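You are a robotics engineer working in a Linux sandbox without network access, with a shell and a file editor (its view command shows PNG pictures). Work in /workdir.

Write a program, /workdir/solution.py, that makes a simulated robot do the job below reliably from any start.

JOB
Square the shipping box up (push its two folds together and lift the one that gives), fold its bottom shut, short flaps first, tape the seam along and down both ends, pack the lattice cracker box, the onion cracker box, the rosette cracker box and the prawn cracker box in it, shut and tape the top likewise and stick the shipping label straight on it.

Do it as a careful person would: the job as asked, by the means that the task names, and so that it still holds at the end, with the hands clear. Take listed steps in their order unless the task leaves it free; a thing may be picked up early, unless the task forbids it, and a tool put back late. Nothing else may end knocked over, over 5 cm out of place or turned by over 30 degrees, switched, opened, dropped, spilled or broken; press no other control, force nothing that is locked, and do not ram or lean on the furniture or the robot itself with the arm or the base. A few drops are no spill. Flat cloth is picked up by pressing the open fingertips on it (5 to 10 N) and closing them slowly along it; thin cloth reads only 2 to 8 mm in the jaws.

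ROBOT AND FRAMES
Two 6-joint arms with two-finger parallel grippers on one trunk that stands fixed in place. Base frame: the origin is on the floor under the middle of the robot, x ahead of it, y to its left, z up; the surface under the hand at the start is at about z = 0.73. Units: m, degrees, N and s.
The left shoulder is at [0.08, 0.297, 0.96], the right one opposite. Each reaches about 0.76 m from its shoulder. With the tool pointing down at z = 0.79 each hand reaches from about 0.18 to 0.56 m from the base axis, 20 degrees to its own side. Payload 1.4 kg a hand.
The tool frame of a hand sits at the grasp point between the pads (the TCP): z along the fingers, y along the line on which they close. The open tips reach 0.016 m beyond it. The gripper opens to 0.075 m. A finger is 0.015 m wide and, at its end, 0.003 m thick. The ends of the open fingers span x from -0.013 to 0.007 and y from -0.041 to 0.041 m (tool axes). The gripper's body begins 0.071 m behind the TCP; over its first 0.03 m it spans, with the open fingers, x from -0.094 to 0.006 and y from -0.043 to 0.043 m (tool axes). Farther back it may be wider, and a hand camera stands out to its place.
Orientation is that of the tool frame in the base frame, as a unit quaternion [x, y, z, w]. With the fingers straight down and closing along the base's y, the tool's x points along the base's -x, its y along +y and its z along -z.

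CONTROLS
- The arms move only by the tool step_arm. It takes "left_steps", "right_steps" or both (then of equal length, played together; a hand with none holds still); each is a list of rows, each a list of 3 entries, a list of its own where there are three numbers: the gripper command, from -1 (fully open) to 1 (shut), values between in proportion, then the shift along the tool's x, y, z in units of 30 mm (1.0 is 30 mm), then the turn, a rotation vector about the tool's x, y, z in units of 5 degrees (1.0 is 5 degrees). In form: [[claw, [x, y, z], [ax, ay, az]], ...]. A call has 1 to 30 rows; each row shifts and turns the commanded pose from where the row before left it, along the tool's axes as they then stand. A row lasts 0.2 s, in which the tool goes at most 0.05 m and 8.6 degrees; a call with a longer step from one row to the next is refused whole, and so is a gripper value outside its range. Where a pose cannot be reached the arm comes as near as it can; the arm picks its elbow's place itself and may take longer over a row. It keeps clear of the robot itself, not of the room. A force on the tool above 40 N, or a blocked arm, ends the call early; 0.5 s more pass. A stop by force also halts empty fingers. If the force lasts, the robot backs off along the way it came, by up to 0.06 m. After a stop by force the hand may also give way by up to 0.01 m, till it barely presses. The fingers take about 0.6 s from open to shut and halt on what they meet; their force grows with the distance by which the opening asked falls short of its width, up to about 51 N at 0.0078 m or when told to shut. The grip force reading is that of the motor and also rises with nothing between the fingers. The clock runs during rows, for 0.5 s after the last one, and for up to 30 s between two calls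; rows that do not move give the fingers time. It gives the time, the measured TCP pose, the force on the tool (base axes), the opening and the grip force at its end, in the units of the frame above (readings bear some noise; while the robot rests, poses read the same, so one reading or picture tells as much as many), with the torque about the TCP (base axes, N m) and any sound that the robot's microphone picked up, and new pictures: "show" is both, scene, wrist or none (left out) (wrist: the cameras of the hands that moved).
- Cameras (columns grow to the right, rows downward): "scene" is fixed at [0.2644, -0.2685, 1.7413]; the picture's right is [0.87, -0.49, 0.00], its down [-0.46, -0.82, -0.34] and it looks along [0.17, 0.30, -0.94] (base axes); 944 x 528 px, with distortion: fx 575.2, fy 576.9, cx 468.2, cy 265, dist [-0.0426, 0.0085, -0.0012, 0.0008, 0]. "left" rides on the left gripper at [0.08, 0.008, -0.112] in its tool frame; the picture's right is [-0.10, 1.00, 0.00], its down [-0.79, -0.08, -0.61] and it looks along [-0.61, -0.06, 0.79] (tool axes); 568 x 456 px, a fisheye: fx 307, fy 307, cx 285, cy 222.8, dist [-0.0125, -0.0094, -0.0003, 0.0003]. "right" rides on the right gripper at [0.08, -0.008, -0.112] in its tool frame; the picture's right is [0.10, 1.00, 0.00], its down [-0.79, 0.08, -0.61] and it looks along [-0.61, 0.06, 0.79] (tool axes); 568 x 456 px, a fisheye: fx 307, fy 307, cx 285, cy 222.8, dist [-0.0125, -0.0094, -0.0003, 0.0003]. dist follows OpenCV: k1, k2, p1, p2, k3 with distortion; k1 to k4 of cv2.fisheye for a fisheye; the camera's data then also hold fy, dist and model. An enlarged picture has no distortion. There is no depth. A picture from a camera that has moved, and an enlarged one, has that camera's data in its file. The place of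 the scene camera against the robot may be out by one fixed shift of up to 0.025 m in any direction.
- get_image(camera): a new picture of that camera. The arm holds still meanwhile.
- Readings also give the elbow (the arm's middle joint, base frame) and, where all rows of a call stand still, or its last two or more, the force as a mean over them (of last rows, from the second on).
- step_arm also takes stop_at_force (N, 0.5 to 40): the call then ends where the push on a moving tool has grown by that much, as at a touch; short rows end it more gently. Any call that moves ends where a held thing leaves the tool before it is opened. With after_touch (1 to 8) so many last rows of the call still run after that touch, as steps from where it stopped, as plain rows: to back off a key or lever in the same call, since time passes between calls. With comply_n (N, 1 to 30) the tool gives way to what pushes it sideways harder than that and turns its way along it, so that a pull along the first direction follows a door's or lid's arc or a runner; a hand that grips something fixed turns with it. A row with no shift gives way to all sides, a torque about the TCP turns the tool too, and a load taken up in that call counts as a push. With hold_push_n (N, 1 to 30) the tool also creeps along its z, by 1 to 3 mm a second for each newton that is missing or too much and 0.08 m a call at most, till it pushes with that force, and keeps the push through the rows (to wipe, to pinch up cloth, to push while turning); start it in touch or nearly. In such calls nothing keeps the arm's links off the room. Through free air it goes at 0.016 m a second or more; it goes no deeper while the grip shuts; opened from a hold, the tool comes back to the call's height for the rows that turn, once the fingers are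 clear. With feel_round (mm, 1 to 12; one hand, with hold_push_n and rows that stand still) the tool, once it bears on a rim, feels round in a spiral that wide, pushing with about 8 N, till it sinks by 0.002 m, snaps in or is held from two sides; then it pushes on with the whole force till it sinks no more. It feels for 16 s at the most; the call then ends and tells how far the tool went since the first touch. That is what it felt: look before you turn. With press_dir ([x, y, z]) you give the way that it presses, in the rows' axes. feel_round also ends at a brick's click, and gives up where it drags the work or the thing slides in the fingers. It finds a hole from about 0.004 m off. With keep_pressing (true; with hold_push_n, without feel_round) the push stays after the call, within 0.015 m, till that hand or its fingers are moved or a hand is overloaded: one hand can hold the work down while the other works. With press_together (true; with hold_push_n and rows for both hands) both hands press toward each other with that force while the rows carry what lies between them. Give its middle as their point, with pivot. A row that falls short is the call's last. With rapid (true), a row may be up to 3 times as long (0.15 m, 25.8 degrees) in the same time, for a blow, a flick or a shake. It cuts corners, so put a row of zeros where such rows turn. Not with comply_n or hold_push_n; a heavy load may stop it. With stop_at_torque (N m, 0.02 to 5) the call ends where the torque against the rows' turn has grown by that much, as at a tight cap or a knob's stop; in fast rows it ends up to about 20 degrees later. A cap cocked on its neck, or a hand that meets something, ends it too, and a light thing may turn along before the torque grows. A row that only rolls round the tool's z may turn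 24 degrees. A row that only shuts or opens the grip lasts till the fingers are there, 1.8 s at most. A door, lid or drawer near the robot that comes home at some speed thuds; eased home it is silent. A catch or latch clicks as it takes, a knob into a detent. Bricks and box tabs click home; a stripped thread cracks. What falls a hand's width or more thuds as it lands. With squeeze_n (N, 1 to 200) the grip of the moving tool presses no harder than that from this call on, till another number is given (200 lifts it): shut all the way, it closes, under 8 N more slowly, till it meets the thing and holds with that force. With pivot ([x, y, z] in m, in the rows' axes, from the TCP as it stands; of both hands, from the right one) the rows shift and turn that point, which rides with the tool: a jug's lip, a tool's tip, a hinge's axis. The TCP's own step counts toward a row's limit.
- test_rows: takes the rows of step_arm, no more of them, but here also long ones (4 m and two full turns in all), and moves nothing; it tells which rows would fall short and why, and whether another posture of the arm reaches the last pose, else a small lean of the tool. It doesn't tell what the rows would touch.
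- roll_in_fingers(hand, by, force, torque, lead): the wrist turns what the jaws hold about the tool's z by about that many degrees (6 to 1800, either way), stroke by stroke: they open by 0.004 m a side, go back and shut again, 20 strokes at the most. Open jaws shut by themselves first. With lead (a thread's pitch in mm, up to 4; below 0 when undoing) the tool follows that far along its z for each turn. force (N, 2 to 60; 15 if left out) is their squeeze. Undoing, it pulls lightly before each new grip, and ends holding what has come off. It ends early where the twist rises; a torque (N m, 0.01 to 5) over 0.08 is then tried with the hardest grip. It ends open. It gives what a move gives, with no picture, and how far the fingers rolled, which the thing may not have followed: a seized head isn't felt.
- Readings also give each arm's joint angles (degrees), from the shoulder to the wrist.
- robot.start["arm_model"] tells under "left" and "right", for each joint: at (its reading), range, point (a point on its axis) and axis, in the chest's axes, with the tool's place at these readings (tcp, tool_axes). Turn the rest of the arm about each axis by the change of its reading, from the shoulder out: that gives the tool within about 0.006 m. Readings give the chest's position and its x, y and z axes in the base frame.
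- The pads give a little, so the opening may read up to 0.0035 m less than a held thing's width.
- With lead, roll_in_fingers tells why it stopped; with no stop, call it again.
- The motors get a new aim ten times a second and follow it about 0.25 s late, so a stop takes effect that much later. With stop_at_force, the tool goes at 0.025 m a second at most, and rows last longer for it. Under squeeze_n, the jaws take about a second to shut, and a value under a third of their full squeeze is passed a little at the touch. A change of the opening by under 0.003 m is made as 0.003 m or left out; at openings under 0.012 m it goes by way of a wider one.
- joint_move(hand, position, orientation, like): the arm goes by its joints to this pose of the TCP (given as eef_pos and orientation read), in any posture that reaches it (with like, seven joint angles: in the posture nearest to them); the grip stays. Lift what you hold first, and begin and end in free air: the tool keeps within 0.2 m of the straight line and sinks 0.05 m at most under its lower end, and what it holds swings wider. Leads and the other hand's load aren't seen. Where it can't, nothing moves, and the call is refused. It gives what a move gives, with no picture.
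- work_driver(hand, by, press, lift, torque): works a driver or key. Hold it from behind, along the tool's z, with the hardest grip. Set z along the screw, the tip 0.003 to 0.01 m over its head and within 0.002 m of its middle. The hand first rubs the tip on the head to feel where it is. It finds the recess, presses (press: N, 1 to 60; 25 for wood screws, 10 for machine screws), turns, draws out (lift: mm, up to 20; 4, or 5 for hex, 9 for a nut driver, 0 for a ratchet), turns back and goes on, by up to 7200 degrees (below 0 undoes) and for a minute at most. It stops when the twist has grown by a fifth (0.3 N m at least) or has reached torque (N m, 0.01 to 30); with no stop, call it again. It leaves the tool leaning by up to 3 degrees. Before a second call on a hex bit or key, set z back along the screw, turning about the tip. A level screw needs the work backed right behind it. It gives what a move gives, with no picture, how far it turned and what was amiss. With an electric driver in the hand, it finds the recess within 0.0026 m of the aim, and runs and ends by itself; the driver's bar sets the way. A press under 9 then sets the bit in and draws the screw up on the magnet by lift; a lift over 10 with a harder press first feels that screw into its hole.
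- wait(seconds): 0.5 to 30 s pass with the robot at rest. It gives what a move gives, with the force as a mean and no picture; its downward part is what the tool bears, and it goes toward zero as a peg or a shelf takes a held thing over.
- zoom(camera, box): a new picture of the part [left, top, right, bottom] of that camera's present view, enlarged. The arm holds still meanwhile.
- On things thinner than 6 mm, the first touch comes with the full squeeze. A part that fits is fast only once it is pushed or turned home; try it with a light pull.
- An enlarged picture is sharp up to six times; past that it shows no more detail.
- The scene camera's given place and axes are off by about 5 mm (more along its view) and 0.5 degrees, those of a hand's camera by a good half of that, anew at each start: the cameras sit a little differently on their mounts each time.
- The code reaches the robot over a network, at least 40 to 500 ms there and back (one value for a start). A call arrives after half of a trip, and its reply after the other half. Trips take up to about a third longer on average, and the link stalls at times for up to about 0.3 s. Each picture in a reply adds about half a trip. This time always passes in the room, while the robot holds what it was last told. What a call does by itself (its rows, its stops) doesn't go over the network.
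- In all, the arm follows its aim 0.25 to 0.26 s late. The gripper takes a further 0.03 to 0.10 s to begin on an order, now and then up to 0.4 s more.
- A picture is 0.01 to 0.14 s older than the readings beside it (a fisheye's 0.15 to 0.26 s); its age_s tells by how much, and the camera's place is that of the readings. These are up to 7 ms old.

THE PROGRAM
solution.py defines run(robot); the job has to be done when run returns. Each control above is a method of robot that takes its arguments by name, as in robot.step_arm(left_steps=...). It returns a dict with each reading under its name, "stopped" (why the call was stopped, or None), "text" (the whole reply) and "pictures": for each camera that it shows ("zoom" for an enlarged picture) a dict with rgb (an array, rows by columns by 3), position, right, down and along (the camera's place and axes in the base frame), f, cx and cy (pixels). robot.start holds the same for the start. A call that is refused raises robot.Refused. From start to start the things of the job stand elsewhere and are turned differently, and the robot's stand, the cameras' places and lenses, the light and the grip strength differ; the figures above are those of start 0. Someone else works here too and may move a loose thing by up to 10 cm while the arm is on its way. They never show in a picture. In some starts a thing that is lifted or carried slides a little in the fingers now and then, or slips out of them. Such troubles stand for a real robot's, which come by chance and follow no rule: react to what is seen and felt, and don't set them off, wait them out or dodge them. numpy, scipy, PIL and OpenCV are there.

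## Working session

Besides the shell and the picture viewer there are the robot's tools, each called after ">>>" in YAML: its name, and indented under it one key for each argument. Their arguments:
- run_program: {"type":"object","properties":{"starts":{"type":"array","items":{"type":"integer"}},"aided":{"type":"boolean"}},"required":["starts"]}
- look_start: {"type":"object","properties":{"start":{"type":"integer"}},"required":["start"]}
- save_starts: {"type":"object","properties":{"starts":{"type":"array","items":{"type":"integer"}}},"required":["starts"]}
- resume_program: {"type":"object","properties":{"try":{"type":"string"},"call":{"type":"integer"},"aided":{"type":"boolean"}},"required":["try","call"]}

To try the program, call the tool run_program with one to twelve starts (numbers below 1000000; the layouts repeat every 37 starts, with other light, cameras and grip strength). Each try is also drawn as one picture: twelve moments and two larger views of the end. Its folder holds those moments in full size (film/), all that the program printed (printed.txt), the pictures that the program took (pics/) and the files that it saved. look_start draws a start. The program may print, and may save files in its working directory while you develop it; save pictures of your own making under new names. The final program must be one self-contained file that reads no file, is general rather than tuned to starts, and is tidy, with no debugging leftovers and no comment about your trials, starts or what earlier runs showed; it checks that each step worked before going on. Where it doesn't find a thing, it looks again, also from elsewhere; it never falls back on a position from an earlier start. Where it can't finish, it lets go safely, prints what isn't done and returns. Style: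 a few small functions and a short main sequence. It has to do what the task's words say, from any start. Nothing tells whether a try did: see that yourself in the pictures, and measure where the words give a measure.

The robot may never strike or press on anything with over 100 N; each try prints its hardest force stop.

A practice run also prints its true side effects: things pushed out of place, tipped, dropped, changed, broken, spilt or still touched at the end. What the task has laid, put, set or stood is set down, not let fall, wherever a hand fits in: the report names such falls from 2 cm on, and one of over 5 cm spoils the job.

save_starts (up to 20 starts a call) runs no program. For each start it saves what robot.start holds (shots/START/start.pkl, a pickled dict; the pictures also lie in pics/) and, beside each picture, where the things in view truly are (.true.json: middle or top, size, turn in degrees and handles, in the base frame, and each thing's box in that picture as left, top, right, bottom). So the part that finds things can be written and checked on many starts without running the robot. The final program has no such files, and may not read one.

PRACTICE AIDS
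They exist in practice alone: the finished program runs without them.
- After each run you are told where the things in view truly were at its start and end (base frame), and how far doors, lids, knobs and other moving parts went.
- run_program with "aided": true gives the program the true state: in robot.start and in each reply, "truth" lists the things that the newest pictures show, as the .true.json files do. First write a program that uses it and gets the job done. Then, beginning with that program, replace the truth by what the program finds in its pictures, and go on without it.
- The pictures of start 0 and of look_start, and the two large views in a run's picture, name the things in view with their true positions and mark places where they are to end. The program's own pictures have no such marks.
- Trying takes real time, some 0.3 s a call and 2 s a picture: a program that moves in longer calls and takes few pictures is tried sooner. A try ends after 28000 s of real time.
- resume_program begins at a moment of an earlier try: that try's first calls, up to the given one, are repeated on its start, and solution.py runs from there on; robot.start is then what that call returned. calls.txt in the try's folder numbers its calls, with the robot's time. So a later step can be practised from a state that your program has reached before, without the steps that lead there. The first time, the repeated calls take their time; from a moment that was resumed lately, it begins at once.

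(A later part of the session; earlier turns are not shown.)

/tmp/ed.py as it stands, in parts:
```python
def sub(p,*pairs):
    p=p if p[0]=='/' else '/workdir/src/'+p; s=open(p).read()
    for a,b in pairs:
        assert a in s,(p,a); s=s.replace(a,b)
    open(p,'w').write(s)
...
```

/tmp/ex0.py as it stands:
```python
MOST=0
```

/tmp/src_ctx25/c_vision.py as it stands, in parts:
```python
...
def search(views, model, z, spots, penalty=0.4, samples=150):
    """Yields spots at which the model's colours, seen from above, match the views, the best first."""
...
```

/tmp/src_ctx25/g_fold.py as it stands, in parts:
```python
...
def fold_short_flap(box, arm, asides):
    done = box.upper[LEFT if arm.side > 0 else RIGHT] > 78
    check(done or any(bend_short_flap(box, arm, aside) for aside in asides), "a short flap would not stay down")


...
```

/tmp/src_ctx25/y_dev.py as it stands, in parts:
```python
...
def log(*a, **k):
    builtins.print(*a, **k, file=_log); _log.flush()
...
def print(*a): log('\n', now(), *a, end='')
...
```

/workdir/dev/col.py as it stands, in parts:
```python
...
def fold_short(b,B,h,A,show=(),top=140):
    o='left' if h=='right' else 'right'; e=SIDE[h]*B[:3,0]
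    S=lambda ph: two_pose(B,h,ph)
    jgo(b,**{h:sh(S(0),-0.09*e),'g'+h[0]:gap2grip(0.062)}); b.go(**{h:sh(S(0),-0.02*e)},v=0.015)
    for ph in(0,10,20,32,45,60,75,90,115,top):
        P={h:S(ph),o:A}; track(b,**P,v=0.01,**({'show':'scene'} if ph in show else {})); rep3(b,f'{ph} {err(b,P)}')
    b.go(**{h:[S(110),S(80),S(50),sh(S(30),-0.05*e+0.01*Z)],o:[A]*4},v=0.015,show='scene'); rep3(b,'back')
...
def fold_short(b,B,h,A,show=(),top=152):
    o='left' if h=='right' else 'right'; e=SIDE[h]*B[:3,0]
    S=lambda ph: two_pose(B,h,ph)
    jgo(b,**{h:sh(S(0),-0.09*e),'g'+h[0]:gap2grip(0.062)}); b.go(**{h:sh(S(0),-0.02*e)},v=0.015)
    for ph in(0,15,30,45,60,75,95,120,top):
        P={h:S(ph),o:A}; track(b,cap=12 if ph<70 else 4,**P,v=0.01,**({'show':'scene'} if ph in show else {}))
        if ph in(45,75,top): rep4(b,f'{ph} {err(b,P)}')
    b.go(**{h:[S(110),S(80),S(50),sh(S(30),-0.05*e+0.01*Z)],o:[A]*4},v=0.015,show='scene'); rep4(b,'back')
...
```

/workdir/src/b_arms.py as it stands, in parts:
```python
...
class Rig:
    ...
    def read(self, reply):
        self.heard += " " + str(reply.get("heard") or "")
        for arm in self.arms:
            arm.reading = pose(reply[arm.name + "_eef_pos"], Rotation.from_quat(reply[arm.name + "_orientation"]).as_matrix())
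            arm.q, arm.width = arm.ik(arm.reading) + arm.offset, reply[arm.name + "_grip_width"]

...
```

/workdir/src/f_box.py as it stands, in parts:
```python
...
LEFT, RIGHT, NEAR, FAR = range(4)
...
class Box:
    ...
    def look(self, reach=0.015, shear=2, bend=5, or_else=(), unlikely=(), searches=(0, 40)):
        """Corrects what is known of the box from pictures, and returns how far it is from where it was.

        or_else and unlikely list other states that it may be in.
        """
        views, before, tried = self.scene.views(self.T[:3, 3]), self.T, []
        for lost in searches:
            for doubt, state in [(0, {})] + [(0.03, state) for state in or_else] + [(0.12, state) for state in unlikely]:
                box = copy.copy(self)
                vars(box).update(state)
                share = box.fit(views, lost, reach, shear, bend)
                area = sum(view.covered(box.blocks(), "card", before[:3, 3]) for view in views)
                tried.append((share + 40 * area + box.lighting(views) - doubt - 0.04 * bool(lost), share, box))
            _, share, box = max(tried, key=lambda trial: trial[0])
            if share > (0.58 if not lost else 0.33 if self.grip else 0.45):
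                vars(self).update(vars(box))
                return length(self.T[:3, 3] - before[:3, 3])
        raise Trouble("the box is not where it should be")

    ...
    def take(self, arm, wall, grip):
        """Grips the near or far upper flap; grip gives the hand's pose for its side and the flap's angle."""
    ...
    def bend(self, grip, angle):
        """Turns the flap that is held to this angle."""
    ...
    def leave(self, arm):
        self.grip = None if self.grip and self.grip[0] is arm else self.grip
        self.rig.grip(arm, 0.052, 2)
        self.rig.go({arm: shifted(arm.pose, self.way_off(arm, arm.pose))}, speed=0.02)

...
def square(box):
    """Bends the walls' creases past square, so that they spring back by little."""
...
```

```bash
cd /workdir; cat src/g_fold.py; cat /tmp/v3.py | head -30; ls runs/139_start169/ | head -80 | tr '\n' ' '
```

```text
# ---------------------------------------------------------------- folding

BEFORE_PUSH = level((-0.005, -0.018, -4), 0)
LID_POINTS = grid((-0.085, 0, 0.085), (-0.06, 0.06), [LID - 0.002])


def short_flap_station(box, first):
    """The short flaps are folded beginning with the arm first."""
    second = box.rig.other(first)
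    goals = [(second, near_grip(40 if first.side < 0 else 90)(second.side)), (first, end_grip(first.side))] + [(box.rig.left, end_grip(1, angle)) for angle in (0, 58)]
    for arm in box.rig.arms:
        goals += [(arm, on_short_flap(arm.side, 0)), (arm, (on_short_flap(arm.side, 60), 4 * arm.side * X - 6 * Z))]
    goals += [(arm, (on_short_flap(arm.side, 165), -4 * arm.side * X)) for arm in box.rig.arms if arm.side > 0 or arm is first]
    z = STANDING if first.side < 0 else UPRIGHT
    return Station(box.scene, z, (0.45, -0.08, -85), range(-21, 22, 7), goals)


def bend_short_flap(box, arm, aside):
    """Bends a short flap far down into the box, so that it springs back to level; returns whether it did.

    The push is made aside, by the wall that is held, since it would otherwise shear the box and jam the flap.
    """
    rig, (other, wall, _), side = box.rig, box.grip, arm.side
    B, e, this = box.wall(wall), side * X, np.arange(4) == (LEFT if side > 0 else RIGHT)
    held = inverse(B) @ other.pose

    def on(angle):
        return on_short_flap(side, angle, aside)

    def push(angle, tries):
        force = np.interp(angle, (0, 20, 60, 80), (1, 4, 4, 2)) * spin(1, side * angle) @ e
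        give = np.interp(angle, (0, 22, 45, 70), (0, 0.008, 0.008, 0)) * e
        rig.settle({arm: (shifted(on(angle), give), force), other: (held, -force * X)}, B, tries, slack=0.025)

    def following(angle):
        return shifted(on(angle), (inverse(B) @ other.pose - held)[:3, 3] * [1, 1, 0])

    def beyond(angle):
        return (inverse(B) @ arm.pose - following(angle))[:3, 3] @ e

    def bent(angle):
        return dict(upper=np.where(this, angle, box.upper))

    def look(angle, or_else):
        vars(box).update(bent(angle), shear=89, T=B)
        box.look(0.012, 5, np.where(this, 15, 4), [or_else])

    def back_off():
        rig.go({arm: [arm.pose, B @ shifted(on(0), -0.07 * e)], other: B @ held}, speed=0.015)
        vars(box).update(bent(5), shear=72 if box.empty else 90)
        box.T = B @ skew(box.shear, -wall)
        box.look(0.015, 8)
        return False

    box.scene.transit(arm, B @ shifted(on(0), -(0.035 + 0.12 * toward(box.shear)[0]) * e), 0.062)
    rig.go({arm: shifted(on(0), -0.02 * e)}, B, speed=0.012)
    for angle in (0, 12, 22, 32):
        push(angle, 2)
    look(28, dict(bent(13), shear=107, T=B @ skew(107, -wall)))
    if box.shear > 99 and box.empty:
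        return back_off()
    for angle, tries in ((45, 3), (60, 1), (80, 1)):
        push(angle, tries)
    if beyond(80) < -0.025:
        return back_off()
    rig.go({arm: [on(110), (on(140), -2 * e), (on(166), -4 * e)], other: [held, (held, 2 * e), (held, 4 * e)]}, B, speed=0.012)
    for _ in range(5):
        if beyond(166) > 0.002:
            rig.go({arm: (following(166), -4 * e), other: (held, 4 * e)}, B, 1, 0.03)
    rig.go({arm: [on(140), on(110), on(80), on(50), shifted(on(30), -0.03 * e + 0.025 * Z)], other: held}, B, speed=0.02)
    look(90, bent(150))
    box.upper = np.minimum(box.upper, 90)
    return box.upper[this] > 70


def fold_short_flap(box, arm, asides):
    done = box.upper[LEFT if arm.side > 0 else RIGHT] > 78
    check(done or any(bend_short_flap(box, arm, aside) for aside in asides), "a short flap would not stay down")


def trap_short_flap(box):
    """Holds the right flap down on the load while the far flap swings over it."""
    rig, (left, right), B = box.rig, box.rig.arms, box.T
    held = inverse(B) @ left.pose @ inverse(end_grip(1))
    box.scene.transit(right, B @ shifted(holding_short_flap(0), 0.04 * X), 0)
    for angle in (0, 15, 30, 45, 60, 80, 97):
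        rig.settle({right: holding_short_flap(angle), left: held @ end_grip(1)}, B)
    for angle in (20, 40, 60):
        rig.settle({right: holding_short_flap(97), left: held @ end_grip(1, angle)}, B)
    rig.go({right: [holding_short_flap(80), holding_short_flap(50), shifted(holding_short_flap(30), (0.05, 0, 0.01))]}, B, speed=0.015)
    box.upper[[RIGHT, FAR]] = 86, 58


def fold_short_flaps(box):
    """Each short flap is pushed against a hold on the long flap that keeps the box square."""
    empty = box.empty
    first, second = box.rig.arms[::-1] if empty else box.rig.arms
    grip = near_grip(box.shear)
    box.take(second, -1, grip)
    box.bend(grip, -8)
    goal = short_flap_station(box, first).best()[0]
    box.scene.watch(first, goal)
    box.carry(goal @ skew(box.shear, 1), 0.025 if box.shear < 60 else 0.006)
    box.look()
    if box.shear < 60:
        square(box)
    fold_short_flap(box, first, (-0.033, -0.038, -0.028) if empty else (-0.022,) * 3)
    box.take(first, 1, end_grip)
    box.leave(second)
    box.bend(end_grip, 0)
    if empty:
        fold_short_flap(box, second, (0, 0, 0))
        box.take(second, 1, end_grip)
        box.leave(first)
        box.bend(end_grip, 58)
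    else:
        trap_short_flap(box)
    box.look()
    check(box.upper[[LEFT, RIGHT]].min() > 75 and box.upper[FAR] > 40, "the short flaps are not under the far flap")
    box.hold(box.rig.left, 1)


def taping_station(box, z):
    left, right = box.rig.arms
    gunner = holding(copy.copy(right), "gun", TAPING_GRIP)
    goals = [(left, BEFORE_PUSH @ end_grip(1, 58)), (left, end_grip(1, 28)), (right, BEFORE_PUSH @ on_near_flap(0)),
             (right, (on_near_flap(90), -11 * Z)), (left, on_far_flap(15, 0.06)), (left, (on_far_flap(88, 0.044), -10 * Z)),
             (left, (on_lid(0), -14 * Z))]
    goals += [(gunner, (rolling(x, height, tilt) @ TAPING_GRIP, np.array(force))) for x, height, tilt, force in (
        (0.145, -0.055, LEAD, (0, 0, 0)), (0.145, 0.03, LEAD, (0, 0, 0)), (0, 0.012, 0, (0, 0, -7)), (-0.09, 0.012, 50, (0, 0, -5)),
        (-0.15, -0.055, 50, (0, 0, 0)), (-0.125, -0.055, 32, (4, 0, 0)))]
    goals += [] if z == STANDING else [(left, laying(1)[:, None]), (right, on_label(0.025, 0))]
    return Station(box.scene, z, (0.47, -0.12, -40), range(-24, 19, 6), goals)


def lift_off(box, arm, away):
    """Takes a pressing hand off the lid: first its force, then straight up, then away."""
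    T = inverse(box.T) @ arm.pose
    box.rig.go({arm: [T, raised(T, 0.03), shifted(T, away)]}, box.T, speed=0.015)


def press_seam(box, stages):
    """Brings the left hand's two fingers down on the long flaps; a stage is the far flap's angle and the jaws' width."""
    rig, left, B = box.rig, box.rig.left, box.T
    box.scene.transit(left, B @ raised(on_far_flap(*stages[0]), 0.045), stages[0][1])
    for angle, width in (*stages, (80, 0.044)):
        left.jaws = width
        rig.settle({left: on_far_flap(angle, width)}, B, slack=0.027)
    rig.settle({left: (on_far_flap(88, 0.044), -10 * Z)}, B, learn=0.5, touching=[left])
    box.upper = np.full(4, 90.)


def fold_near_flap(box, goal):
    """Turns the box by its far flap and folds the near flap, which pushes the box on a little."""
    scene, rig, (left, right) = box.scene, box.rig, box.rig.arms
    if not box.grip:
        box.take(left, 1, end_grip)
        box.bend(end_grip, 58)
    scene.watch(right, goal)
    box.carry(goal @ BEFORE_PUSH, 0.003)
    box.look()
    B, rest = box.T, np.clip(box.upper[NEAR], 0, 60)
    held = inverse(B) @ left.pose @ inverse(end_grip(1, 58))
    scene.transit(right, B @ shifted(on_near_flap(rest), -0.035 * spin(0, -rest) @ Y), 0.06)
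    for near in [rest] + [angle for angle in (15, 28, 42, 56, 72, 88) if angle > rest + 6]:
        far, force = np.interp(near, (15, 28, 56), (58, 52, 28)), min(7, (near - rest) / 2) * spin(0, -near) @ Y
        give = 0.013 * min(1, (near - rest) / 28, max(72 - near, 0) / 30) * Y
        rig.settle({right: (shifted(on_near_flap(near), give), force), left: (held @ end_grip(1, far), -force[1] * Y)}, B, 4, 0.004, slack=0.03)
        check(left.width > 0.001, "the far flap slipped out of the left hand")
    rig.settle({right: (on_near_flap(90), -11 * Z)}, B, learn=0.7, touching=[right])
    box.leave(left)
    box.upper[[NEAR, FAR]] = 88, 27
    shift = box.look(bend=(2, 2, 8, 8), unlikely=[dict(upper=np.array([90, 90, 5, 30.]))])
    check(box.upper[NEAR] > 70 and shift < 0.055, "the near flap did not go down")


def fold_long_flaps(box):
    """Ends with the left hand pressing on both; they may be held down already by a piece of tape."""
    station = taping_station(box, STANDING if box.empty else UPRIGHT)
    if box.upper.min() > 80:
        slide(box, station, LID_POINTS)
        press_seam(box, [(64, 0.044)])
    else:
        fold_near_flap(box, station.best()[0])
        press_seam(box, ((15, 0.06), (32, 0.06), (48, 0.05), (64, 0.044)))
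        lift_off(box, box.rig.right, (0, -0.06, 0.07))
    box.look(bend=(1, 1, 8, 8), unlikely=[dict(upper=np.array([90, 90, 45, 90.]))])
    check(box.upper.min() > 80, "the long flaps are not held down")
exec(open('/tmp/h2.py').read())
ims=[]
for a in sys.argv[1:]:
    d,n=a.split(':'); d='/workdir/runs/'+d.replace('_','_start'); L=pickle.load(open(f'{d}/look_{n}.pkl','rb')); vs=undump(d,L['views'])
    ims+=[v.picture['rgb'][36:492,200:768] if 'scene' in v.file else v.picture['rgb'] for v in vs]+[np.zeros((456,568,3),np.uint8)]*(3-len(vs))
tile(ims,3,520)
calls.txt film film.png find_109_14.pkl find_323_15.pkl find_388_16.pkl find_460_17.pkl find_487_18.pkl find_513_19.pkl find_539_20.pkl find_544_21.pkl find_55_1.pkl find_55_2.pkl find_55_3.pkl find_55_4.pkl find_55_5.pkl find_55_6.pkl find_55_7.pkl find_55_8.pkl find_60_9.pkl find_72_10.pkl find_77_11.pkl find_89_12.pkl find_96_13.pkl log.txt look_115.pkl look_123.pkl look_127.pkl look_131.pkl look_137.pkl look_148.pkl look_153.pkl look_169.pkl look_173.pkl look_184.pkl look_195.pkl look_206.pkl look_218.pkl look_222.pkl look_237.pkl look_247.pkl look_250.pkl look_262.pkl look_271.pkl look_302.pkl look_318.pkl look_393.pkl look_398.pkl look_406.pkl look_410.pkl look_414.pkl look_420.pkl look_438.pkl look_442.pkl look_455.pkl look_470.pkl look_496.pkl look_521.pkl look_524.pkl look_553.pkl look_568.pkl look_572.pkl look_583.pkl look_596.pkl look_605.pkl look_619.pkl look_628.pkl look_642.pkl look_651.pkl look_662.pkl look_665.pkl look_669.pkl look_681.pkl look_694.pkl look_703.pkl look_717.pkl look_726.pkl look_740.pkl look_749.pkl look_760.pkl 
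```

```bash
cd /workdir; python3 /tmp/v3.py 142_154:78
```

```text
(no output)
```

View /workdir/pics/a.png

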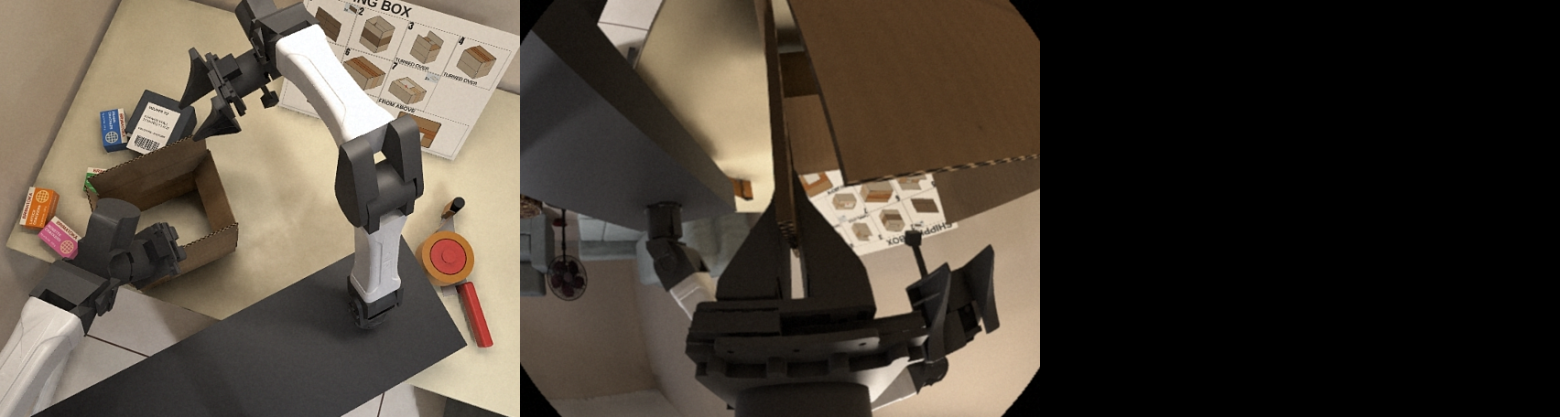

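```bash
cd /workdir; python3 /tmp/v3.py 139_169:596 139_169:583; grep -n "#596\|#583" runs/139_start169/log.txt | cut -c1-700
```

```text
62: #583 fold_shor (0.447,-0.080,-86) mv5 87[-1,0,-4,4] 80 T88[-2,1,4,-1] e6,-6,4/180 l-0,-0,1 r-1,-0,0 
63: #596 look (0.451,-0.085,-86) mv11 86[24,-2,-2,4] 83/45 T88[-2,3,4,-2] e5,-8,4/179 l-0,1,-0 r1,-1,-0  STOP 600 in row 2 (left hand): the force on the tool passed its limit a [l gap96/13 q4,9,2,-22,-8,3 f1] [r gap41/9 q4,1,1,-1,-7,-0 f2] STOP 601 in row 9 (left hand): the force on the tool passed its limit a [l gap74/8 q4,7,3,-16,-2,1 f1] [r gap49/10 q5,1,0,-1,-8,-1 f4]
```

View /workdir/pics/a.png

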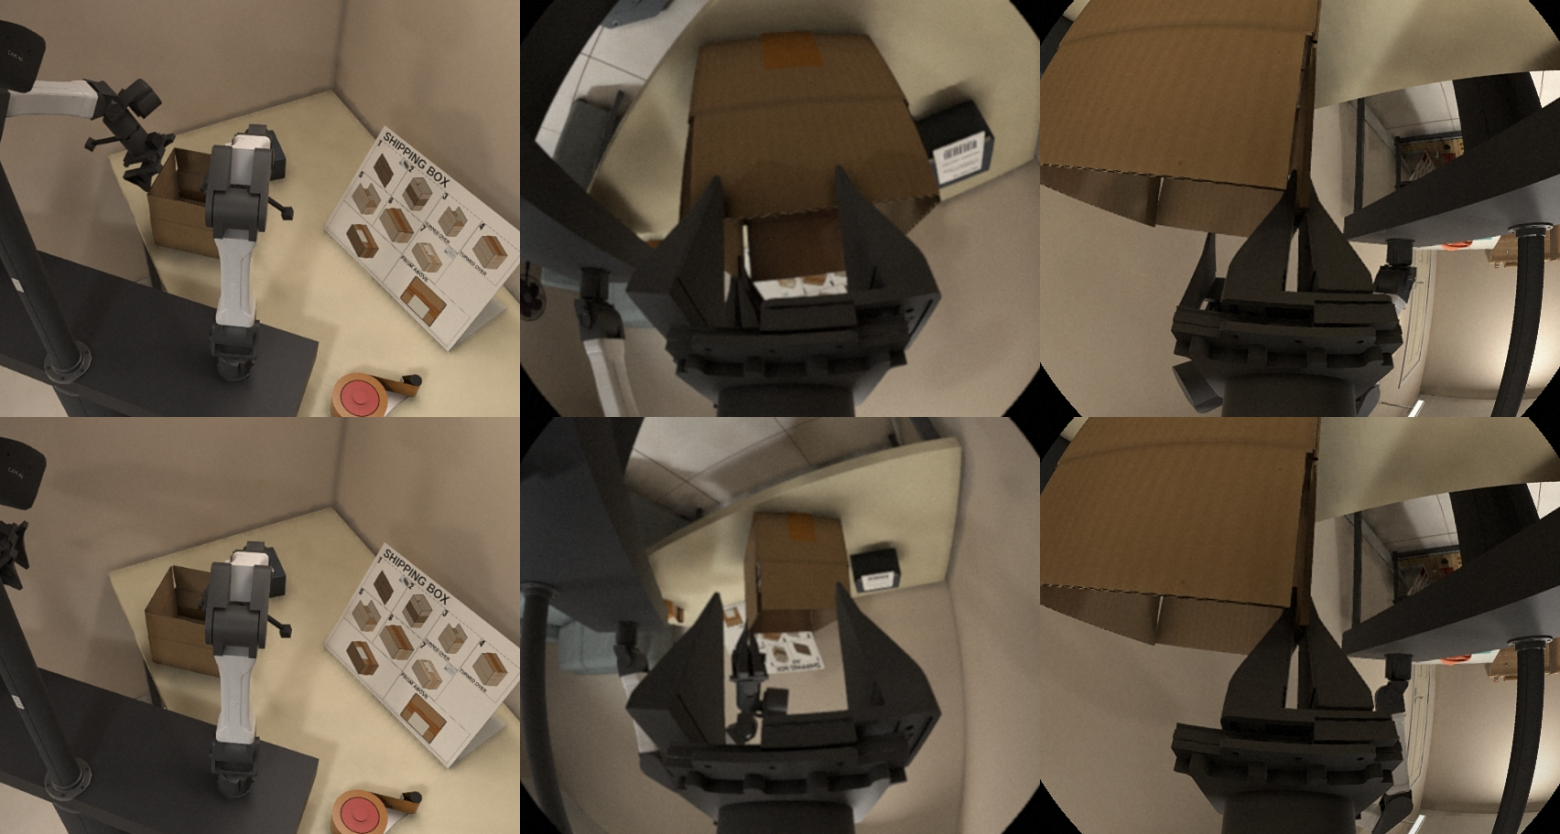

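```bash
cd /workdir; python3 - <<'E'
import glob,re
for f in sorted(glob.glob('runs/13[2-9]_*/log.txt')):
    t=open(f).read()
    for st in ('3','8'):
        m=re.search(r'^== %s fold_short.*?(?=^== )'%st,t,re.S|re.M)
        if not m: continue
        s=m.group(0); l=re.findall(r'(?:fold_shor|square) \S+ mv\d+ \d+\[([^\]]*)\] \S+ T\d+\[([^\]]*)\] e\S+/(-?\d+)',s)
        if not l: continue
        mod,tr,rot=l[-1] if st=='3' and len(l)>1 and 0 else l[0]; mod=list(map(int,mod.split(','))); tr=list(map(int,tr.split(',')))
        far=tr[2] if abs(int(rot))>90 else tr[3]
        if far>=2 or mod[3]>=3 or 'back_off' in s: print(f[5:-8],st,'model',mod[3],'true',far,'backoffs',s.count('back_off'),'stops',s.count('STOP'))
E
```

```text
136_start182 3 model 3 true 0 backoffs 0 stops 0
139_start169 8 model 4 true 4 backoffs 3 stops 4
139_start170 3 model 6 true 1 backoffs 0 stops 0
139_start170 8 model 6 true -1 backoffs 0 stops 0
```

```bash
cd /workdir; cat > /tmp/e.py <<'E'
exec(open('/tmp/ed.py').read())
sub('g_fold.py',('''def trap_short_flap(box):''','''def spread_far_flap(box):
    """Bends the far flap outward, since it stops the short flaps if it leans in."""
    held = box.grip
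    box.take(box.rig.left, 1, end_grip)
    box.bend(end_grip, -35)
    box.bend(end_grip, -5)
    box.leave(box.rig.left)
    box.grip = held
    box.look()


def trap_short_flap(box):'''),('''        square(box)
    fold_short_flap(box, first,''','''        square(box)
    if box.upper[FAR] > 2.5 and not empty:
        spread_far_flap(box)
    fold_short_flap(box, first,'''))
sub('f_box.py',("0.33 if self.grip","0.26 if self.grip"))
E
python3 /tmp/e.py; TRACE="bend" EXTRA=/tmp/ex0.py dev/b.sh 9 139 8; cat src/h_tape.py
```

```text
139_start157 call 561; 139_start166 call 546; 139_start169 call 565; 139_start170 call 664; 139_start176 call 658; 139_start182 call 626; 


# ---------------------------------------------------------------- taping

class Strip:
    """One strip of tape, rolled up the right end, along the seam and down the left end.

    x and z are where the roller is, with heights counted from the lid as the roller feels it, and y is where it finds the seam.
    """

    def __init__(self, box):
        self.box, self.rig, self.B, (self.left, self.right) = box, box.rig, box.T, box.rig.arms
        lean = np.clip(difference(TAPING_GRIP, self.right.grip)[1], -3, 3)
        self.grip = pose(ROLLER, spin(1, lean)) @ pose(-ROLLER) @ self.right.grip
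        self.x = self.y = self.z = 0.

    def roll(self, x, z, tilt, push=(0, 0, 0), y=0., learn=0.5, speed=0.015, lid=None):
        """Moves the roller, and the left hand if it has a goal on the lid."""
        goals = {self.right: (rolling(x, z, tilt, self.y + y) @ self.grip, np.array(push)), **({self.left: lid} if lid else {})}
        self.rig.go(goals, self.B, learn, touching=[arm for arm in goals if goals[arm][1].any()], speed=speed)
        self.x, _, self.z = place(inverse(self.B) @ self.right.pose, self.right.tip) - LID * Z

    def hover(self, x, z, tilt, y=0.):
        self.rig.settle({self.right: rolling(x, z, tilt, self.y + y) @ self.grip}, self.B, 4, 0.004, 0.7, 0.015)

    def lay(self, way, push, lid=None):
        """Rolls along a way until the tape is heard to run; if it is not, the roller is off the seam and tries either side."""
        self.rig.heard = ""
        for y in (0, 0.011, -0.011, 0.02, -0.02):
            for x, z, tilt in way + way[-1:] * (1 + (y != 0)):
                self.roll(x, z, tilt, push, y, lid=lid)
                if "rip" in self.rig.heard:
                    self.y += 0.8 * y
                    return
        raise Trouble("the tape does not run")

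    def up_right_end(self):
        self.hover(0.085, 0.025, LEAD, -0.055)
        self.roll(0.085, 0.008, LEAD, -4 * Z, -0.055, speed=0.006)
        self.B = raised(self.B, self.z - 0.012)
        self.roll(0.1, 0.03, LEAD, y=-0.04)
        self.hover(0.14, 0.02, LEAD)
        self.hover(0.14, -0.048, LEAD)
        self.lay([(0.122, -0.054, LEAD), (0.122, -0.04, LEAD)], -4.5 * X)
        self.roll(0.122, -0.027, LEAD, -4.5 * X)
        if self.z < -0.02:
            self.lay([(0.122, -0.008, LEAD)], -4.5 * X)
        edge = self.x
        self.roll(edge + 0.016, -0.01, LEAD)
        self.roll(edge + 0.016, 0.024, LEAD)
        self.hover(edge - 0.021, 0.022, LEAD)
        self.lay([(edge - 0.021, 0.012, 0), (edge - 0.038, 0.012, 0)], -7 * Z)

    def along_seam(self):
        """The left hand gives up the seam once the tape holds it, and then keeps the box from sliding."""
        box, rig, left = self.box, self.rig, self.left
        for x in (0.06, 0.037, 0.012):
            self.lay([(x, 0.012, 0)], -7 * Z)
        lift_off(box, left, (-0.04, 0.08, 0.06))
        box.scene.transit(left, box.T @ backed(on_lid(0.04), 0.03), 0)
        for x, tilt in ((-0.015, 15), (-0.045, 32), (-0.075, 48)):
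            self.lay([(x, 0.012, tilt)], -7 * Z)
        rig.settle({left: on_lid(0.025)}, box.T)
        rig.go({left: (on_lid(0.002), -14 * Z)}, box.T, 0.5, touching=[left], speed=0.008)
        self.roll(-0.09, 0.012, 50, -6 * Z)
        self.B = raised(self.B, self.z - 0.012)
        for x in np.arange(-0.1, -0.16, -0.01):
            self.roll(x, 0.012, 50, -6 * Z, learn=0.2)
            if self.z < 0.004:
                break
        self.hover(self.x - 0.008, -0.012, 50)

    def down_left_end(self):
        """Ends by tipping the gun until its blade parts the tape."""
        lid = (on_lid(0.002), -14 * Z - 3 * X)
        self.roll(self.x + 0.012, -0.012, 50, 4.5 * X, lid=lid)
        if self.z > -0.02:
            self.lay([(self.x, -0.031, 50)], 4.5 * X, lid)
        self.rig.heard = ""
        for z in (-0.047, -0.056):
            if "rip" not in self.rig.heard:
                self.roll(self.x, z, 50, 4.5 * X, lid=lid)
        for tilt in (42, 33, 25):
            if "snap" not in self.rig.heard.split("rip")[-1]:
                self.roll(self.x, -0.05, tilt, 4 * X)
        self.roll(self.x - 0.035, -0.05, 35, lid=(on_lid(0.002), -8 * Z))


def take_gun(box):
    """Takes the gun up and brings it over the box; one that sits badly in the hand is set down and taken anew."""
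    scene, right = box.scene, box.rig.right
    for _ in range(8):
        if readiness(scene, "gun")[1] < 3:
            clear_away(scene, "gun")
        elif take(scene, right, "gun", GUN_GRIP):
            regard_gun(scene)
            scene.transit(right, box.T @ rolling(0.1, 0.06, LEAD, -0.05) @ TAPING_GRIP, speed=0.025)
            if still_held(scene, right, "gun"):
                if regard_gun(scene) and apart(right.grip, TAPING_GRIP) < 0.035:
                    return
                put(scene, right, "gun", scene.aside["gun"])
    raise Trouble("the tape gun could not be taken up")


def tape_seam(box):
    """Lays a strip on the seam that the left hand holds shut."""
    scene, rig, (left, right) = box.scene, box.rig, box.rig.arms
    take_gun(box)
    strip = Strip(box)
    try:
        strip.up_right_end()
        strip.along_seam()
        strip.down_left_end()
    finally:
        T = shifted(inverse(box.T) @ right.pose, 0.015 * np.sign(strip.x) * (strip.z < 0) * X)
        rig.go({right: [T, raised(T, 0.05 - strip.z)]}, box.T, speed=0.015)
    lift_off(box, left, (-0.03, 0.03, 0.05))
    scene.watch(left, box.T)
    put(scene, right, "gun", scene.aside["gun"])
    scene.watch(right, box.T)
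    box.look(0.03, 1, 3, unlikely=[dict(upper=np.array([90, 90, 53, 53.]))])
    check(box.upper.min() > 80, "the tape does not hold the seam")
    box.taped = True
```

>>> resume_program:
  try: "139_start169"
  call: 565
  aided: true

```text
start 169: the program ran to its end; ended at 1081 s after 142 calls; force stops 0; side effects: order carton back top is still touched; order carton front top is still touched; picture: runs/143_start169/film.png
truly, at the start (base frame, m): shipping box middle [0.404, -0.25, 0.732], turned -133.0 degrees; lattice cracker box middle [0.465, 0.017, 0.749], turned -119.0 degrees; shipping box inside top [0.372, -0.22, 0.813], turned -133.0 degrees; onion cracker box middle [0.59, 0.174, 0.749], turned 155.0 degrees; rosette cracker box middle [0.506, -0.1, 0.749], turned -50.0 degrees; prawn cracker box middle [0.6, -0.002, 0.749], turned -158.0 degrees; shipping label middle [0.681, -0.095, 0.805], turned -144.0 degrees; shipping box left wall middle [0.425, -0.228, 0.738], turned to 2.0 degrees (shut 90.0, open 0.0); shipping box left bottom flap middle [0.36, -0.168, 0.738], turned to 0.0 degrees (shut 90.0, open 0.0); shipping box front bottom flap middle [0.337, -0.188, 0.732], turned to 0.0 degrees (shut 90.0, open 0.0); shipping box back wall middle [0.296, -0.367, 0.741], turned to 178.0 degrees (shut 90.0, open 0.0); shipping box back bottom flap middle [0.229, -0.305, 0.741], turned to 0.0 degrees (shut 90.0, open 0.0); shipping box left top flap middle [0.489, -0.287, 0.738], turned to 0.0 degrees (shut 90.0, open 0.0); shipping box front top flap middle [0.471, -0.312, 0.732], turned to 0.0 degrees (shut 90.0, open 0.0); shipping box right wall middle [0.275, -0.39, 0.735], turned to 2.0 degrees (shut 90.0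, open 0.0); shipping box right bottom flap middle [0.211, -0.33, 0.735], turned to -0.0 degrees (shut 90.0, open 0.0)
truly, at the end (base frame, m): shipping box middle [0.492, -0.012, 0.782], turned -28.0 degrees; shipping label middle [0.681, -0.095, 0.805], turned -144.0 degrees; shipping box left top flap middle [0.387, -0.051, 0.829], turned to 90.0 degrees (shut 90.0, open 0.0); shipping box left wall middle [0.352, -0.031, 0.782], turned to 91.8 degrees (shut 90.0, open 0.0); shipping box back top flap middle [0.429, -0.118, 0.833], turned to 90.3 degrees (shut 90.0, open 0.0); shipping box front top flap middle [0.472, -0.048, 0.833], turned to 89.4 degrees (shut 90.0, open 0.0); shipping box left bottom flap middle [0.387, -0.051, 0.735], turned to 89.7 degrees (shut 90.0, open 0.0); shipping box back wall middle [0.41, -0.154, 0.782], turned to 88.2 degrees (shut 90.0, open 0.0); shipping box right top flap middle [0.514, -0.116, 0.829], turned to 90.0 degrees (shut 90.0, open 0.0); shipping box back bottom flap middle [0.429, -0.118, 0.732], turned to 90.0 degrees (shut 90.0, open 0.0); shipping box right wall middle [0.549, -0.136, 0.782], turned to 91.8 degrees (shut 90.0, open 0.0); label feeder middle [0.696, -0.116, 0.767], turned -144.0 degrees; leaflet middle [0.505, -0.57, 0.863], turned -125.0 degrees
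truly, parts that move: shipping box left wall turns from 90 (shut) to 0 (open) degrees: 2 at the start, 2 to 108.2 on the way, 91.8 at the end; shipping box left bottom flap turns from 90 (shut) to 0 (open) degrees: 0 at the start, 0 to 163.2 on the way, 89.7 at the end; shipping box front bottom flap turns from 90 (shut) to 0 (open) degrees: 0 at the start, -4.6 to 90.3 on the way, 90 at the end; shipping box back wall turns from 90 (shut) to 0 (open) degrees: 178 at the start, 71.8 to 178 on the way, 88.2 at the end; shipping box back bottom flap turns from 90 (shut) to 0 (open) degrees: 0 at the start, -5.5 to 90.3 on the way, 90 at the end; shipping box left top flap turns from 90 (shut) to 0 (open) degrees: 0 at the start, -1.3 to 169.3 on the way, 90 at the end; shipping box front top flap turns from 90 (shut) to 0 (open) degrees: 0 at the start, -27.3 to 89.4 on the way, 89.4 at the end; shipping box right wall turns from 90 (shut) to 0 (open) degrees: 2 at the start, 2 to 108.2 on the way, 91.8 at the end
```

```bash
cd /workdir; W=200 dev/g.sh 143 169 "^== 8" 30; W=700 dev/g.sh 139 171 "^== 5 " 1;  W=500 dev/g.sh 139 157 "^== 5 " 1; grep -n "inhand" src/y_dev.py | cut -c1-500
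```

```text
== 8 fold_short_flaps #0 t=911
 #4 take (0.358,-0.122,-80) mv2 87[-1,-1,-2,5] 75 T88[-2,1,4,-1] e6,-4,4/179  spot (0.452,-0.076,-85) 22
 #15 fold_shor (0.447,-0.080,-85) mv5 87[-0,-1,-5,5] 80 T88[-2,1,4,-1] e7,-5,4/180 
 #19 take (0.447,-0.081,-86) mv2 87[-1,-2,-3,2] 89 T88[-2,1,4,-1] e6,-7,4/179 
  #24 L1593  f-2,-4,4 T88[-2,2,-10,-2] @-21,-7,-16/-3,-5,-179
  #25 L1593  f-0,-5,3 T88[-2,1,-27,-2] @-21,-7,-16/-3,-5,-179
  #26 L1593  f2,4,4 T88[-2,1,-27,-2] @-21,-7,-16/-3,-5,-179
  #27 L1593  f2,2,5 T88[-2,1,-14,-2] @-23,-20,-11/-3,-9,-179
  #28 L1593  f1,3,6 T88[-2,1,-2,-2] @-23,-20,-11/-3,-9,-179
 #33 spread_fa (0.456,-0.079,-86) mv9 87[-2,-2,-3,-6] 65 T88[-1,-1,-11,-2] e7,-5,4/179 
 #44 look (0.456,-0.080,-86) mv6 87[30,-3,-3,-10] 88/54 T88[-1,31,-11,-2] e6,-7,4/179 
 #54 look (0.458,-0.076,-86) mv3 87[89,-3,-3,-10] 81/72 T88[-1,89,-11,-2] e8,-4,4/179 
 #58 take (0.456,-0.078,-87) mv2 88[89,-1,-4,-12] 90 T88[-1,89,-11,-2] e6,-5,4/178 
  #65 L1593  f1,4,2 T88[-1,89,-1,-1] @-9,-6,-2/-0,-0,-178
 #86 fold_shor (0.455,-0.080,-87) mv3 87[89,86,-3,56] 84 T88[89,89,58,-1] e6,-8,4/179 
== 9 fold_long_flaps #86 t=1018 spot (0.464,-0.088,-28) 8
 #94 fold_near (0.443,-0.102,-33) mv8 88[87,86,-0,57] 88 T88[89,89,58,-1] e4,-5,4/179 
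 #126 fold_near (0.455,-0.092,-29) mv16 88[87,87,90,33] 94/87 T88[90,90,33,90] e5,-9,4/179 
 #142 fold_long (0.454,-0.090,-29) mv2 89[90,90,89,89] 90/70 T88[90,90,89,90] e4,-7,4/179 
== 10 tape_seam #142 t=1081
== 5 tape_seam #451 t=730
 #451 take r gun 3 gun -17,-5/-1; w22 True inhand 7 2,-0,-1 89 inhand 7 2,-0,-1 93 85,10y-55 102,34y-39 125,-57 125,-47R 125,-34R 124,-12R 139,-6 141,21 97,12y-7R 67,13R 43,13 40,13R 14,14 13,14 7,13y7 7,13y10 7,13y10 8,14y-8 9,13y-10 9,14y-10 12,13y15 12,13y17 12,13y19 16,13y-15 15,14y-18 15,14y-18
== 5 tape_seam #295 t=527
 #295 take r gun 8 gun 17,-6/2; w22 True inhand 5 -0,-1,-1 92 inhand 4 0,-1,-3 92 82,9y-56 100,35y-40 126,-62 126,-53 126,-47R 125,-31R 125,-11R 139,2 143,32 101,12R 69,12R 44,13R 15,13R -22,14R -47,15R -78,15R -90,15y-5 -97,12y-5R -106,12 -127,-1y-6 -115,-16R -115,-28R -116,-47R -115,-55S -145,-59y-5
159:    r = _regard(scene); d = difference(scene.rig.right.grip, TAPING_GRIP); log(" inhand %.0f %s %.0f" % (d[1], ints(d[3:] * 1000), 100 * LAST[0].share), end=""); return r
```

```bash
cd /workdir; sed -i 's/box.bend(end_grip, -35)/box.bend(end_grip, -29)/' src/g_fold.py; TRACE="lay RAW" EXTRA=/tmp/ex0.py dev/b.sh 5 139 5
```

```text
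139_start157 call 292; 139_start166 call 291; 139_start169 call 315; 139_start170 call 359; 139_start171 call 448; 139_start176 call 388; 139_start182 call 334; 
```

>>> resume_program:
  try: "139_start171"
  call: 448
  aided: true

```text
start 171: the program ran to its end; ended at 890 s after 93 calls; force stops 0; side effects: none; picture: runs/144_start171/film.png
truly, at the start (base frame, m): lattice cracker box middle [0.407, 0.047, 0.749], turned -123.0 degrees; shipping box inside top [0.33, -0.172, 0.813], turned -135.0 degrees; onion cracker box middle [0.547, 0.154, 0.749], turned -124.0 degrees; rosette cracker box middle [0.486, -0.069, 0.749], turned -123.0 degrees; prawn cracker box middle [0.629, 0.055, 0.749], turned 145.0 degrees; shipping label middle [0.627, -0.115, 0.805], turned -135.0 degrees; shipping box left wall middle [0.383, -0.182, 0.738], turned to 2.0 degrees (shut 90.0, open 0.0); shipping box back wall middle [0.249, -0.317, 0.741], turned to 178.0 degrees (shut 90.0, open 0.0); shipping box front bottom flap middle [0.297, -0.139, 0.732], turned to 0.0 degrees (shut 90.0, open 0.0); shipping box left bottom flap middle [0.321, -0.121, 0.738], turned to 0.0 degrees (shut 90.0, open 0.0); shipping box front top flap middle [0.427, -0.268, 0.732], turned to 0.0 degrees (shut 90.0, open 0.0); shipping box left top flap middle [0.445, -0.244, 0.738], turned to 0.0 degrees (shut 90.0, open 0.0); shipping box back bottom flap middle [0.184, -0.252, 0.741], turned to 0.0 degrees (shut 90.0, open 0.0); shipping box back top flap middle [0.313, -0.381, 0.741], turned to 0.0 degrees (shut 90.0, open 0.0); label feeder middle [0.646, -0.134, 0.767], turned -135.0 degrees; red tape gun middle [0.095, -0.497, 0.759], turned -35.0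 degrees
truly, at the end (base frame, m): shipping box middle [0.309, -0.209, 0.861], turned -52.0 degrees; lattice cracker box middle [0.406, 0.089, 0.749], turned -124.0 degrees; shipping box inside top [0.373, -0.159, 0.906], turned -52.0 degrees; onion cracker box middle [0.547, 0.154, 0.749], turned -124.0 degrees; rosette cracker box middle [0.517, -0.023, 0.749], turned -123.0 degrees; prawn cracker box middle [0.629, 0.055, 0.749], turned 145.0 degrees; shipping label middle [0.628, -0.115, 0.805], turned -135.0 degrees; shipping box front bottom flap middle [0.341, -0.184, 0.912], turned to 90.2 degrees (shut 90.0, open 0.0); shipping box left wall middle [0.302, -0.068, 0.861], turned to 92.1 degrees (shut 90.0, open 0.0); shipping box left bottom flap middle [0.328, -0.099, 0.908], turned to 90.0 degrees (shut 90.0, open 0.0); shipping box right bottom flap middle [0.414, -0.213, 0.908], turned to 90.3 degrees (shut 90.0, open 0.0); shipping box front top flap middle [0.31, -0.209, 0.77], turned to 1.1 degrees (shut 90.0, open 0.0); red tape gun middle [0.119, -0.679, 0.759], turned -20.0 degrees; shipping box right wall middle [0.441, -0.244, 0.861], turned to 92.1 degrees (shut 90.0, open 0.0); shipping box left top flap middle [0.302, -0.069, 0.774], turned to 1.0 degrees (shut 90.0, open 0.0); shipping box back bottom flap middle [0.402, -0.128, 0.912], turned to 90.3 degrees (shut 90.0, open 0.0)
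truly, parts that move: shipping box left wall turns from 90 (shut) to 0 (open) degrees: 2 at the start, 2 to 109.6 on the way, 92.1 at the end; shipping box back wall turns from 90 (shut) to 0 (open) degrees: 178 at the start, 70.4 to 178 on the way, 87.9 at the end; shipping box front bottom flap turns from 90 (shut) to 0 (open) degrees: 0 at the start, -3.3 to 90.3 on the way, 90.2 at the end; shipping box left bottom flap turns from 90 (shut) to 0 (open) degrees: 0 at the start, -0.5 to 165 on the way, 90 at the end; shipping box front top flap turns from 90 (shut) to 0 (open) degrees: 0 at the start, -2 to 4.8 on the way, 1.1 at the end; shipping box left top flap turns from 90 (shut) to 0 (open) degrees: 0 at the start, -0.9 to 1.8 on the way, 1 at the end; shipping box back bottom flap turns from 90 (shut) to 0 (open) degrees: 0 at the start, -6.2 to 90.3 on the way, 90.3 at the end; shipping box back top flap turns from 90 (shut) to 0 (open) degrees: 0 at the start, -0.7 to 4.3 on the way, 0.6 at the end
```

```bash
cd /workdir; W=330 grep -A32 "^== 5" runs/144_start171/log.txt | sed -E "s/T9[0-9]\[[^]]*\]//; s/'//g" | cut -c1-260; ls runs/144_start171/pics | tail -n 3
```

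```text
== 5 tape_seam #0 t=730
 #0 take r gun 7 gun -17,-8/-1; w22 True
 #9 put gun (0.000,-0.675,-20) inhand 0 -18,0,-1 62 gun -21,-7/-1;
 #19 take r gun 8 gun -18,-7/-1; w22 True inhand 6 9,-0,-2 94 inhand 5 10,-0,-3 92 84,10y-55 105,34y-39
  #41 L2017  r3,1,-3 f7,1,-3 R125,1,-57 G0,20,4 {yaw: 136.0, tilt: 89, foot_top_z: [0.834, 1.152], handles: [[0.492, -0.29, 1.088]]}  @-3,10,2/0,0,2 125,-57
  #42 L2017  r4,-1,-9 f5,1,-6 R126,-1,-49 G-0,20,4 {yaw: 138.0, tilt: 89, foot_top_z: [0.842, 1.159], handles: [[0.49, -0.29, 1.095]]}  @-3,10,2/0,0,2 126,-49R 125,-32
  #44 L2017  r3,0,-3 f5,-0,-6 R125,0,-11 G-1,20,3 {yaw: 139.0, tilt: 89, foot_top_z: [0.88, 1.197], handles: [[0.491, -0.288, 1.133]]}  @-4,10,3/0,-0,2 125,-11R 140,-6 140,21
  #49 L2017  r-3,-5,-0 f1,0,1 R101,-5,12 G-4,19,4 {yaw: 157.0, tilt: 88, foot_top_z: [0.907, 1.222], handles: [[0.466, -0.261, 1.159]]}  @-3,10,2/0,0,2 101,12R
  #50 L2017  r7,-0,0 f2,-0,2 R67,-0,12 G-4,17,4 {yaw: -153.0, tilt: 89, foot_top_z: [0.913, 1.221], handles: [[0.44, -0.225, 1.16]]}  @-3,10,2/0,0,2 67,12R
  #51 L2017  r5,1,1 f3,0,3 R42,1,13 G-3,17,4 {yaw: -147.0, tilt: 89, foot_top_z: [0.913, 1.221], handles: [[0.425, -0.205, 1.16]]}  @-3,10,2/0,0,2 42,13R
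  #52 L2017  r2,1,1 f2,2,2 R14,1,13 G-3,16,4 {yaw: -179.0, tilt: 89, foot_top_z: [0.912, 1.221], handles: [[0.41, -0.185, 1.16]]}  @-3,10,2/0,0,2 14,13R
  #55 L2017  r-5,3,3 f1,2,1 R-20,3,15 G-3,14,2 {yaw: -56.0, tilt: 89, foot_top_z: [0.911, 1.239], handles: [[0.356, -0.115, 1.162]]}  @-3,10,2/0,0,2 -20,15R
  #56 L2017  r-3,1,3 f-0,-1,1 R-48,1,15 G-3,12,1 {yaw: -53.0, tilt: 89, foot_top_z: [0.909, 1.237], handles: [[0.294, -0.04, 1.144]]}  @-3,10,2/0,0,2 -48,15R
  #57 L2017  r-3,3,2 f1,1,3 R-78,3,14 G-4,11,0 {yaw: -52.0, tilt: 89, foot_top_z: [0.908, 1.209], handles: [[0.243, 0.028, 1.11]]}  @-3,10,2/0,0,2 -78,14R -86,15 -95,12R -105,12 -123,9 -139,-11 -125,-8R
  #69 L2017  r-0,2,5 f-4,-1,-5 l-11,-6,-8 f-0,0,13 R-125,2,-26 G-9,10,-0 {yaw: -51.0, tilt: 90, foot_top_z: [0.87, 1.163], handles: [[0.204, 0.075, 1.064]]}  @-2,11,-1/0,0,2 -125,-26R -125,-44R -125,-51S -159,-57
 #75 put gun (0.000,-0.669,-20) inhand 4 9,-0,-4 92 gun -17,-7/-1;
 #93 tape_seam (0.365,-0.165,-54) mv1 92[90,90,93,92] 79/70  e-7,-9,-0/-2 l-0,-1,0 r2,1,0 
== 6 turn_over #93 t=890
588_left.png
589_right.json
589_right.png
```

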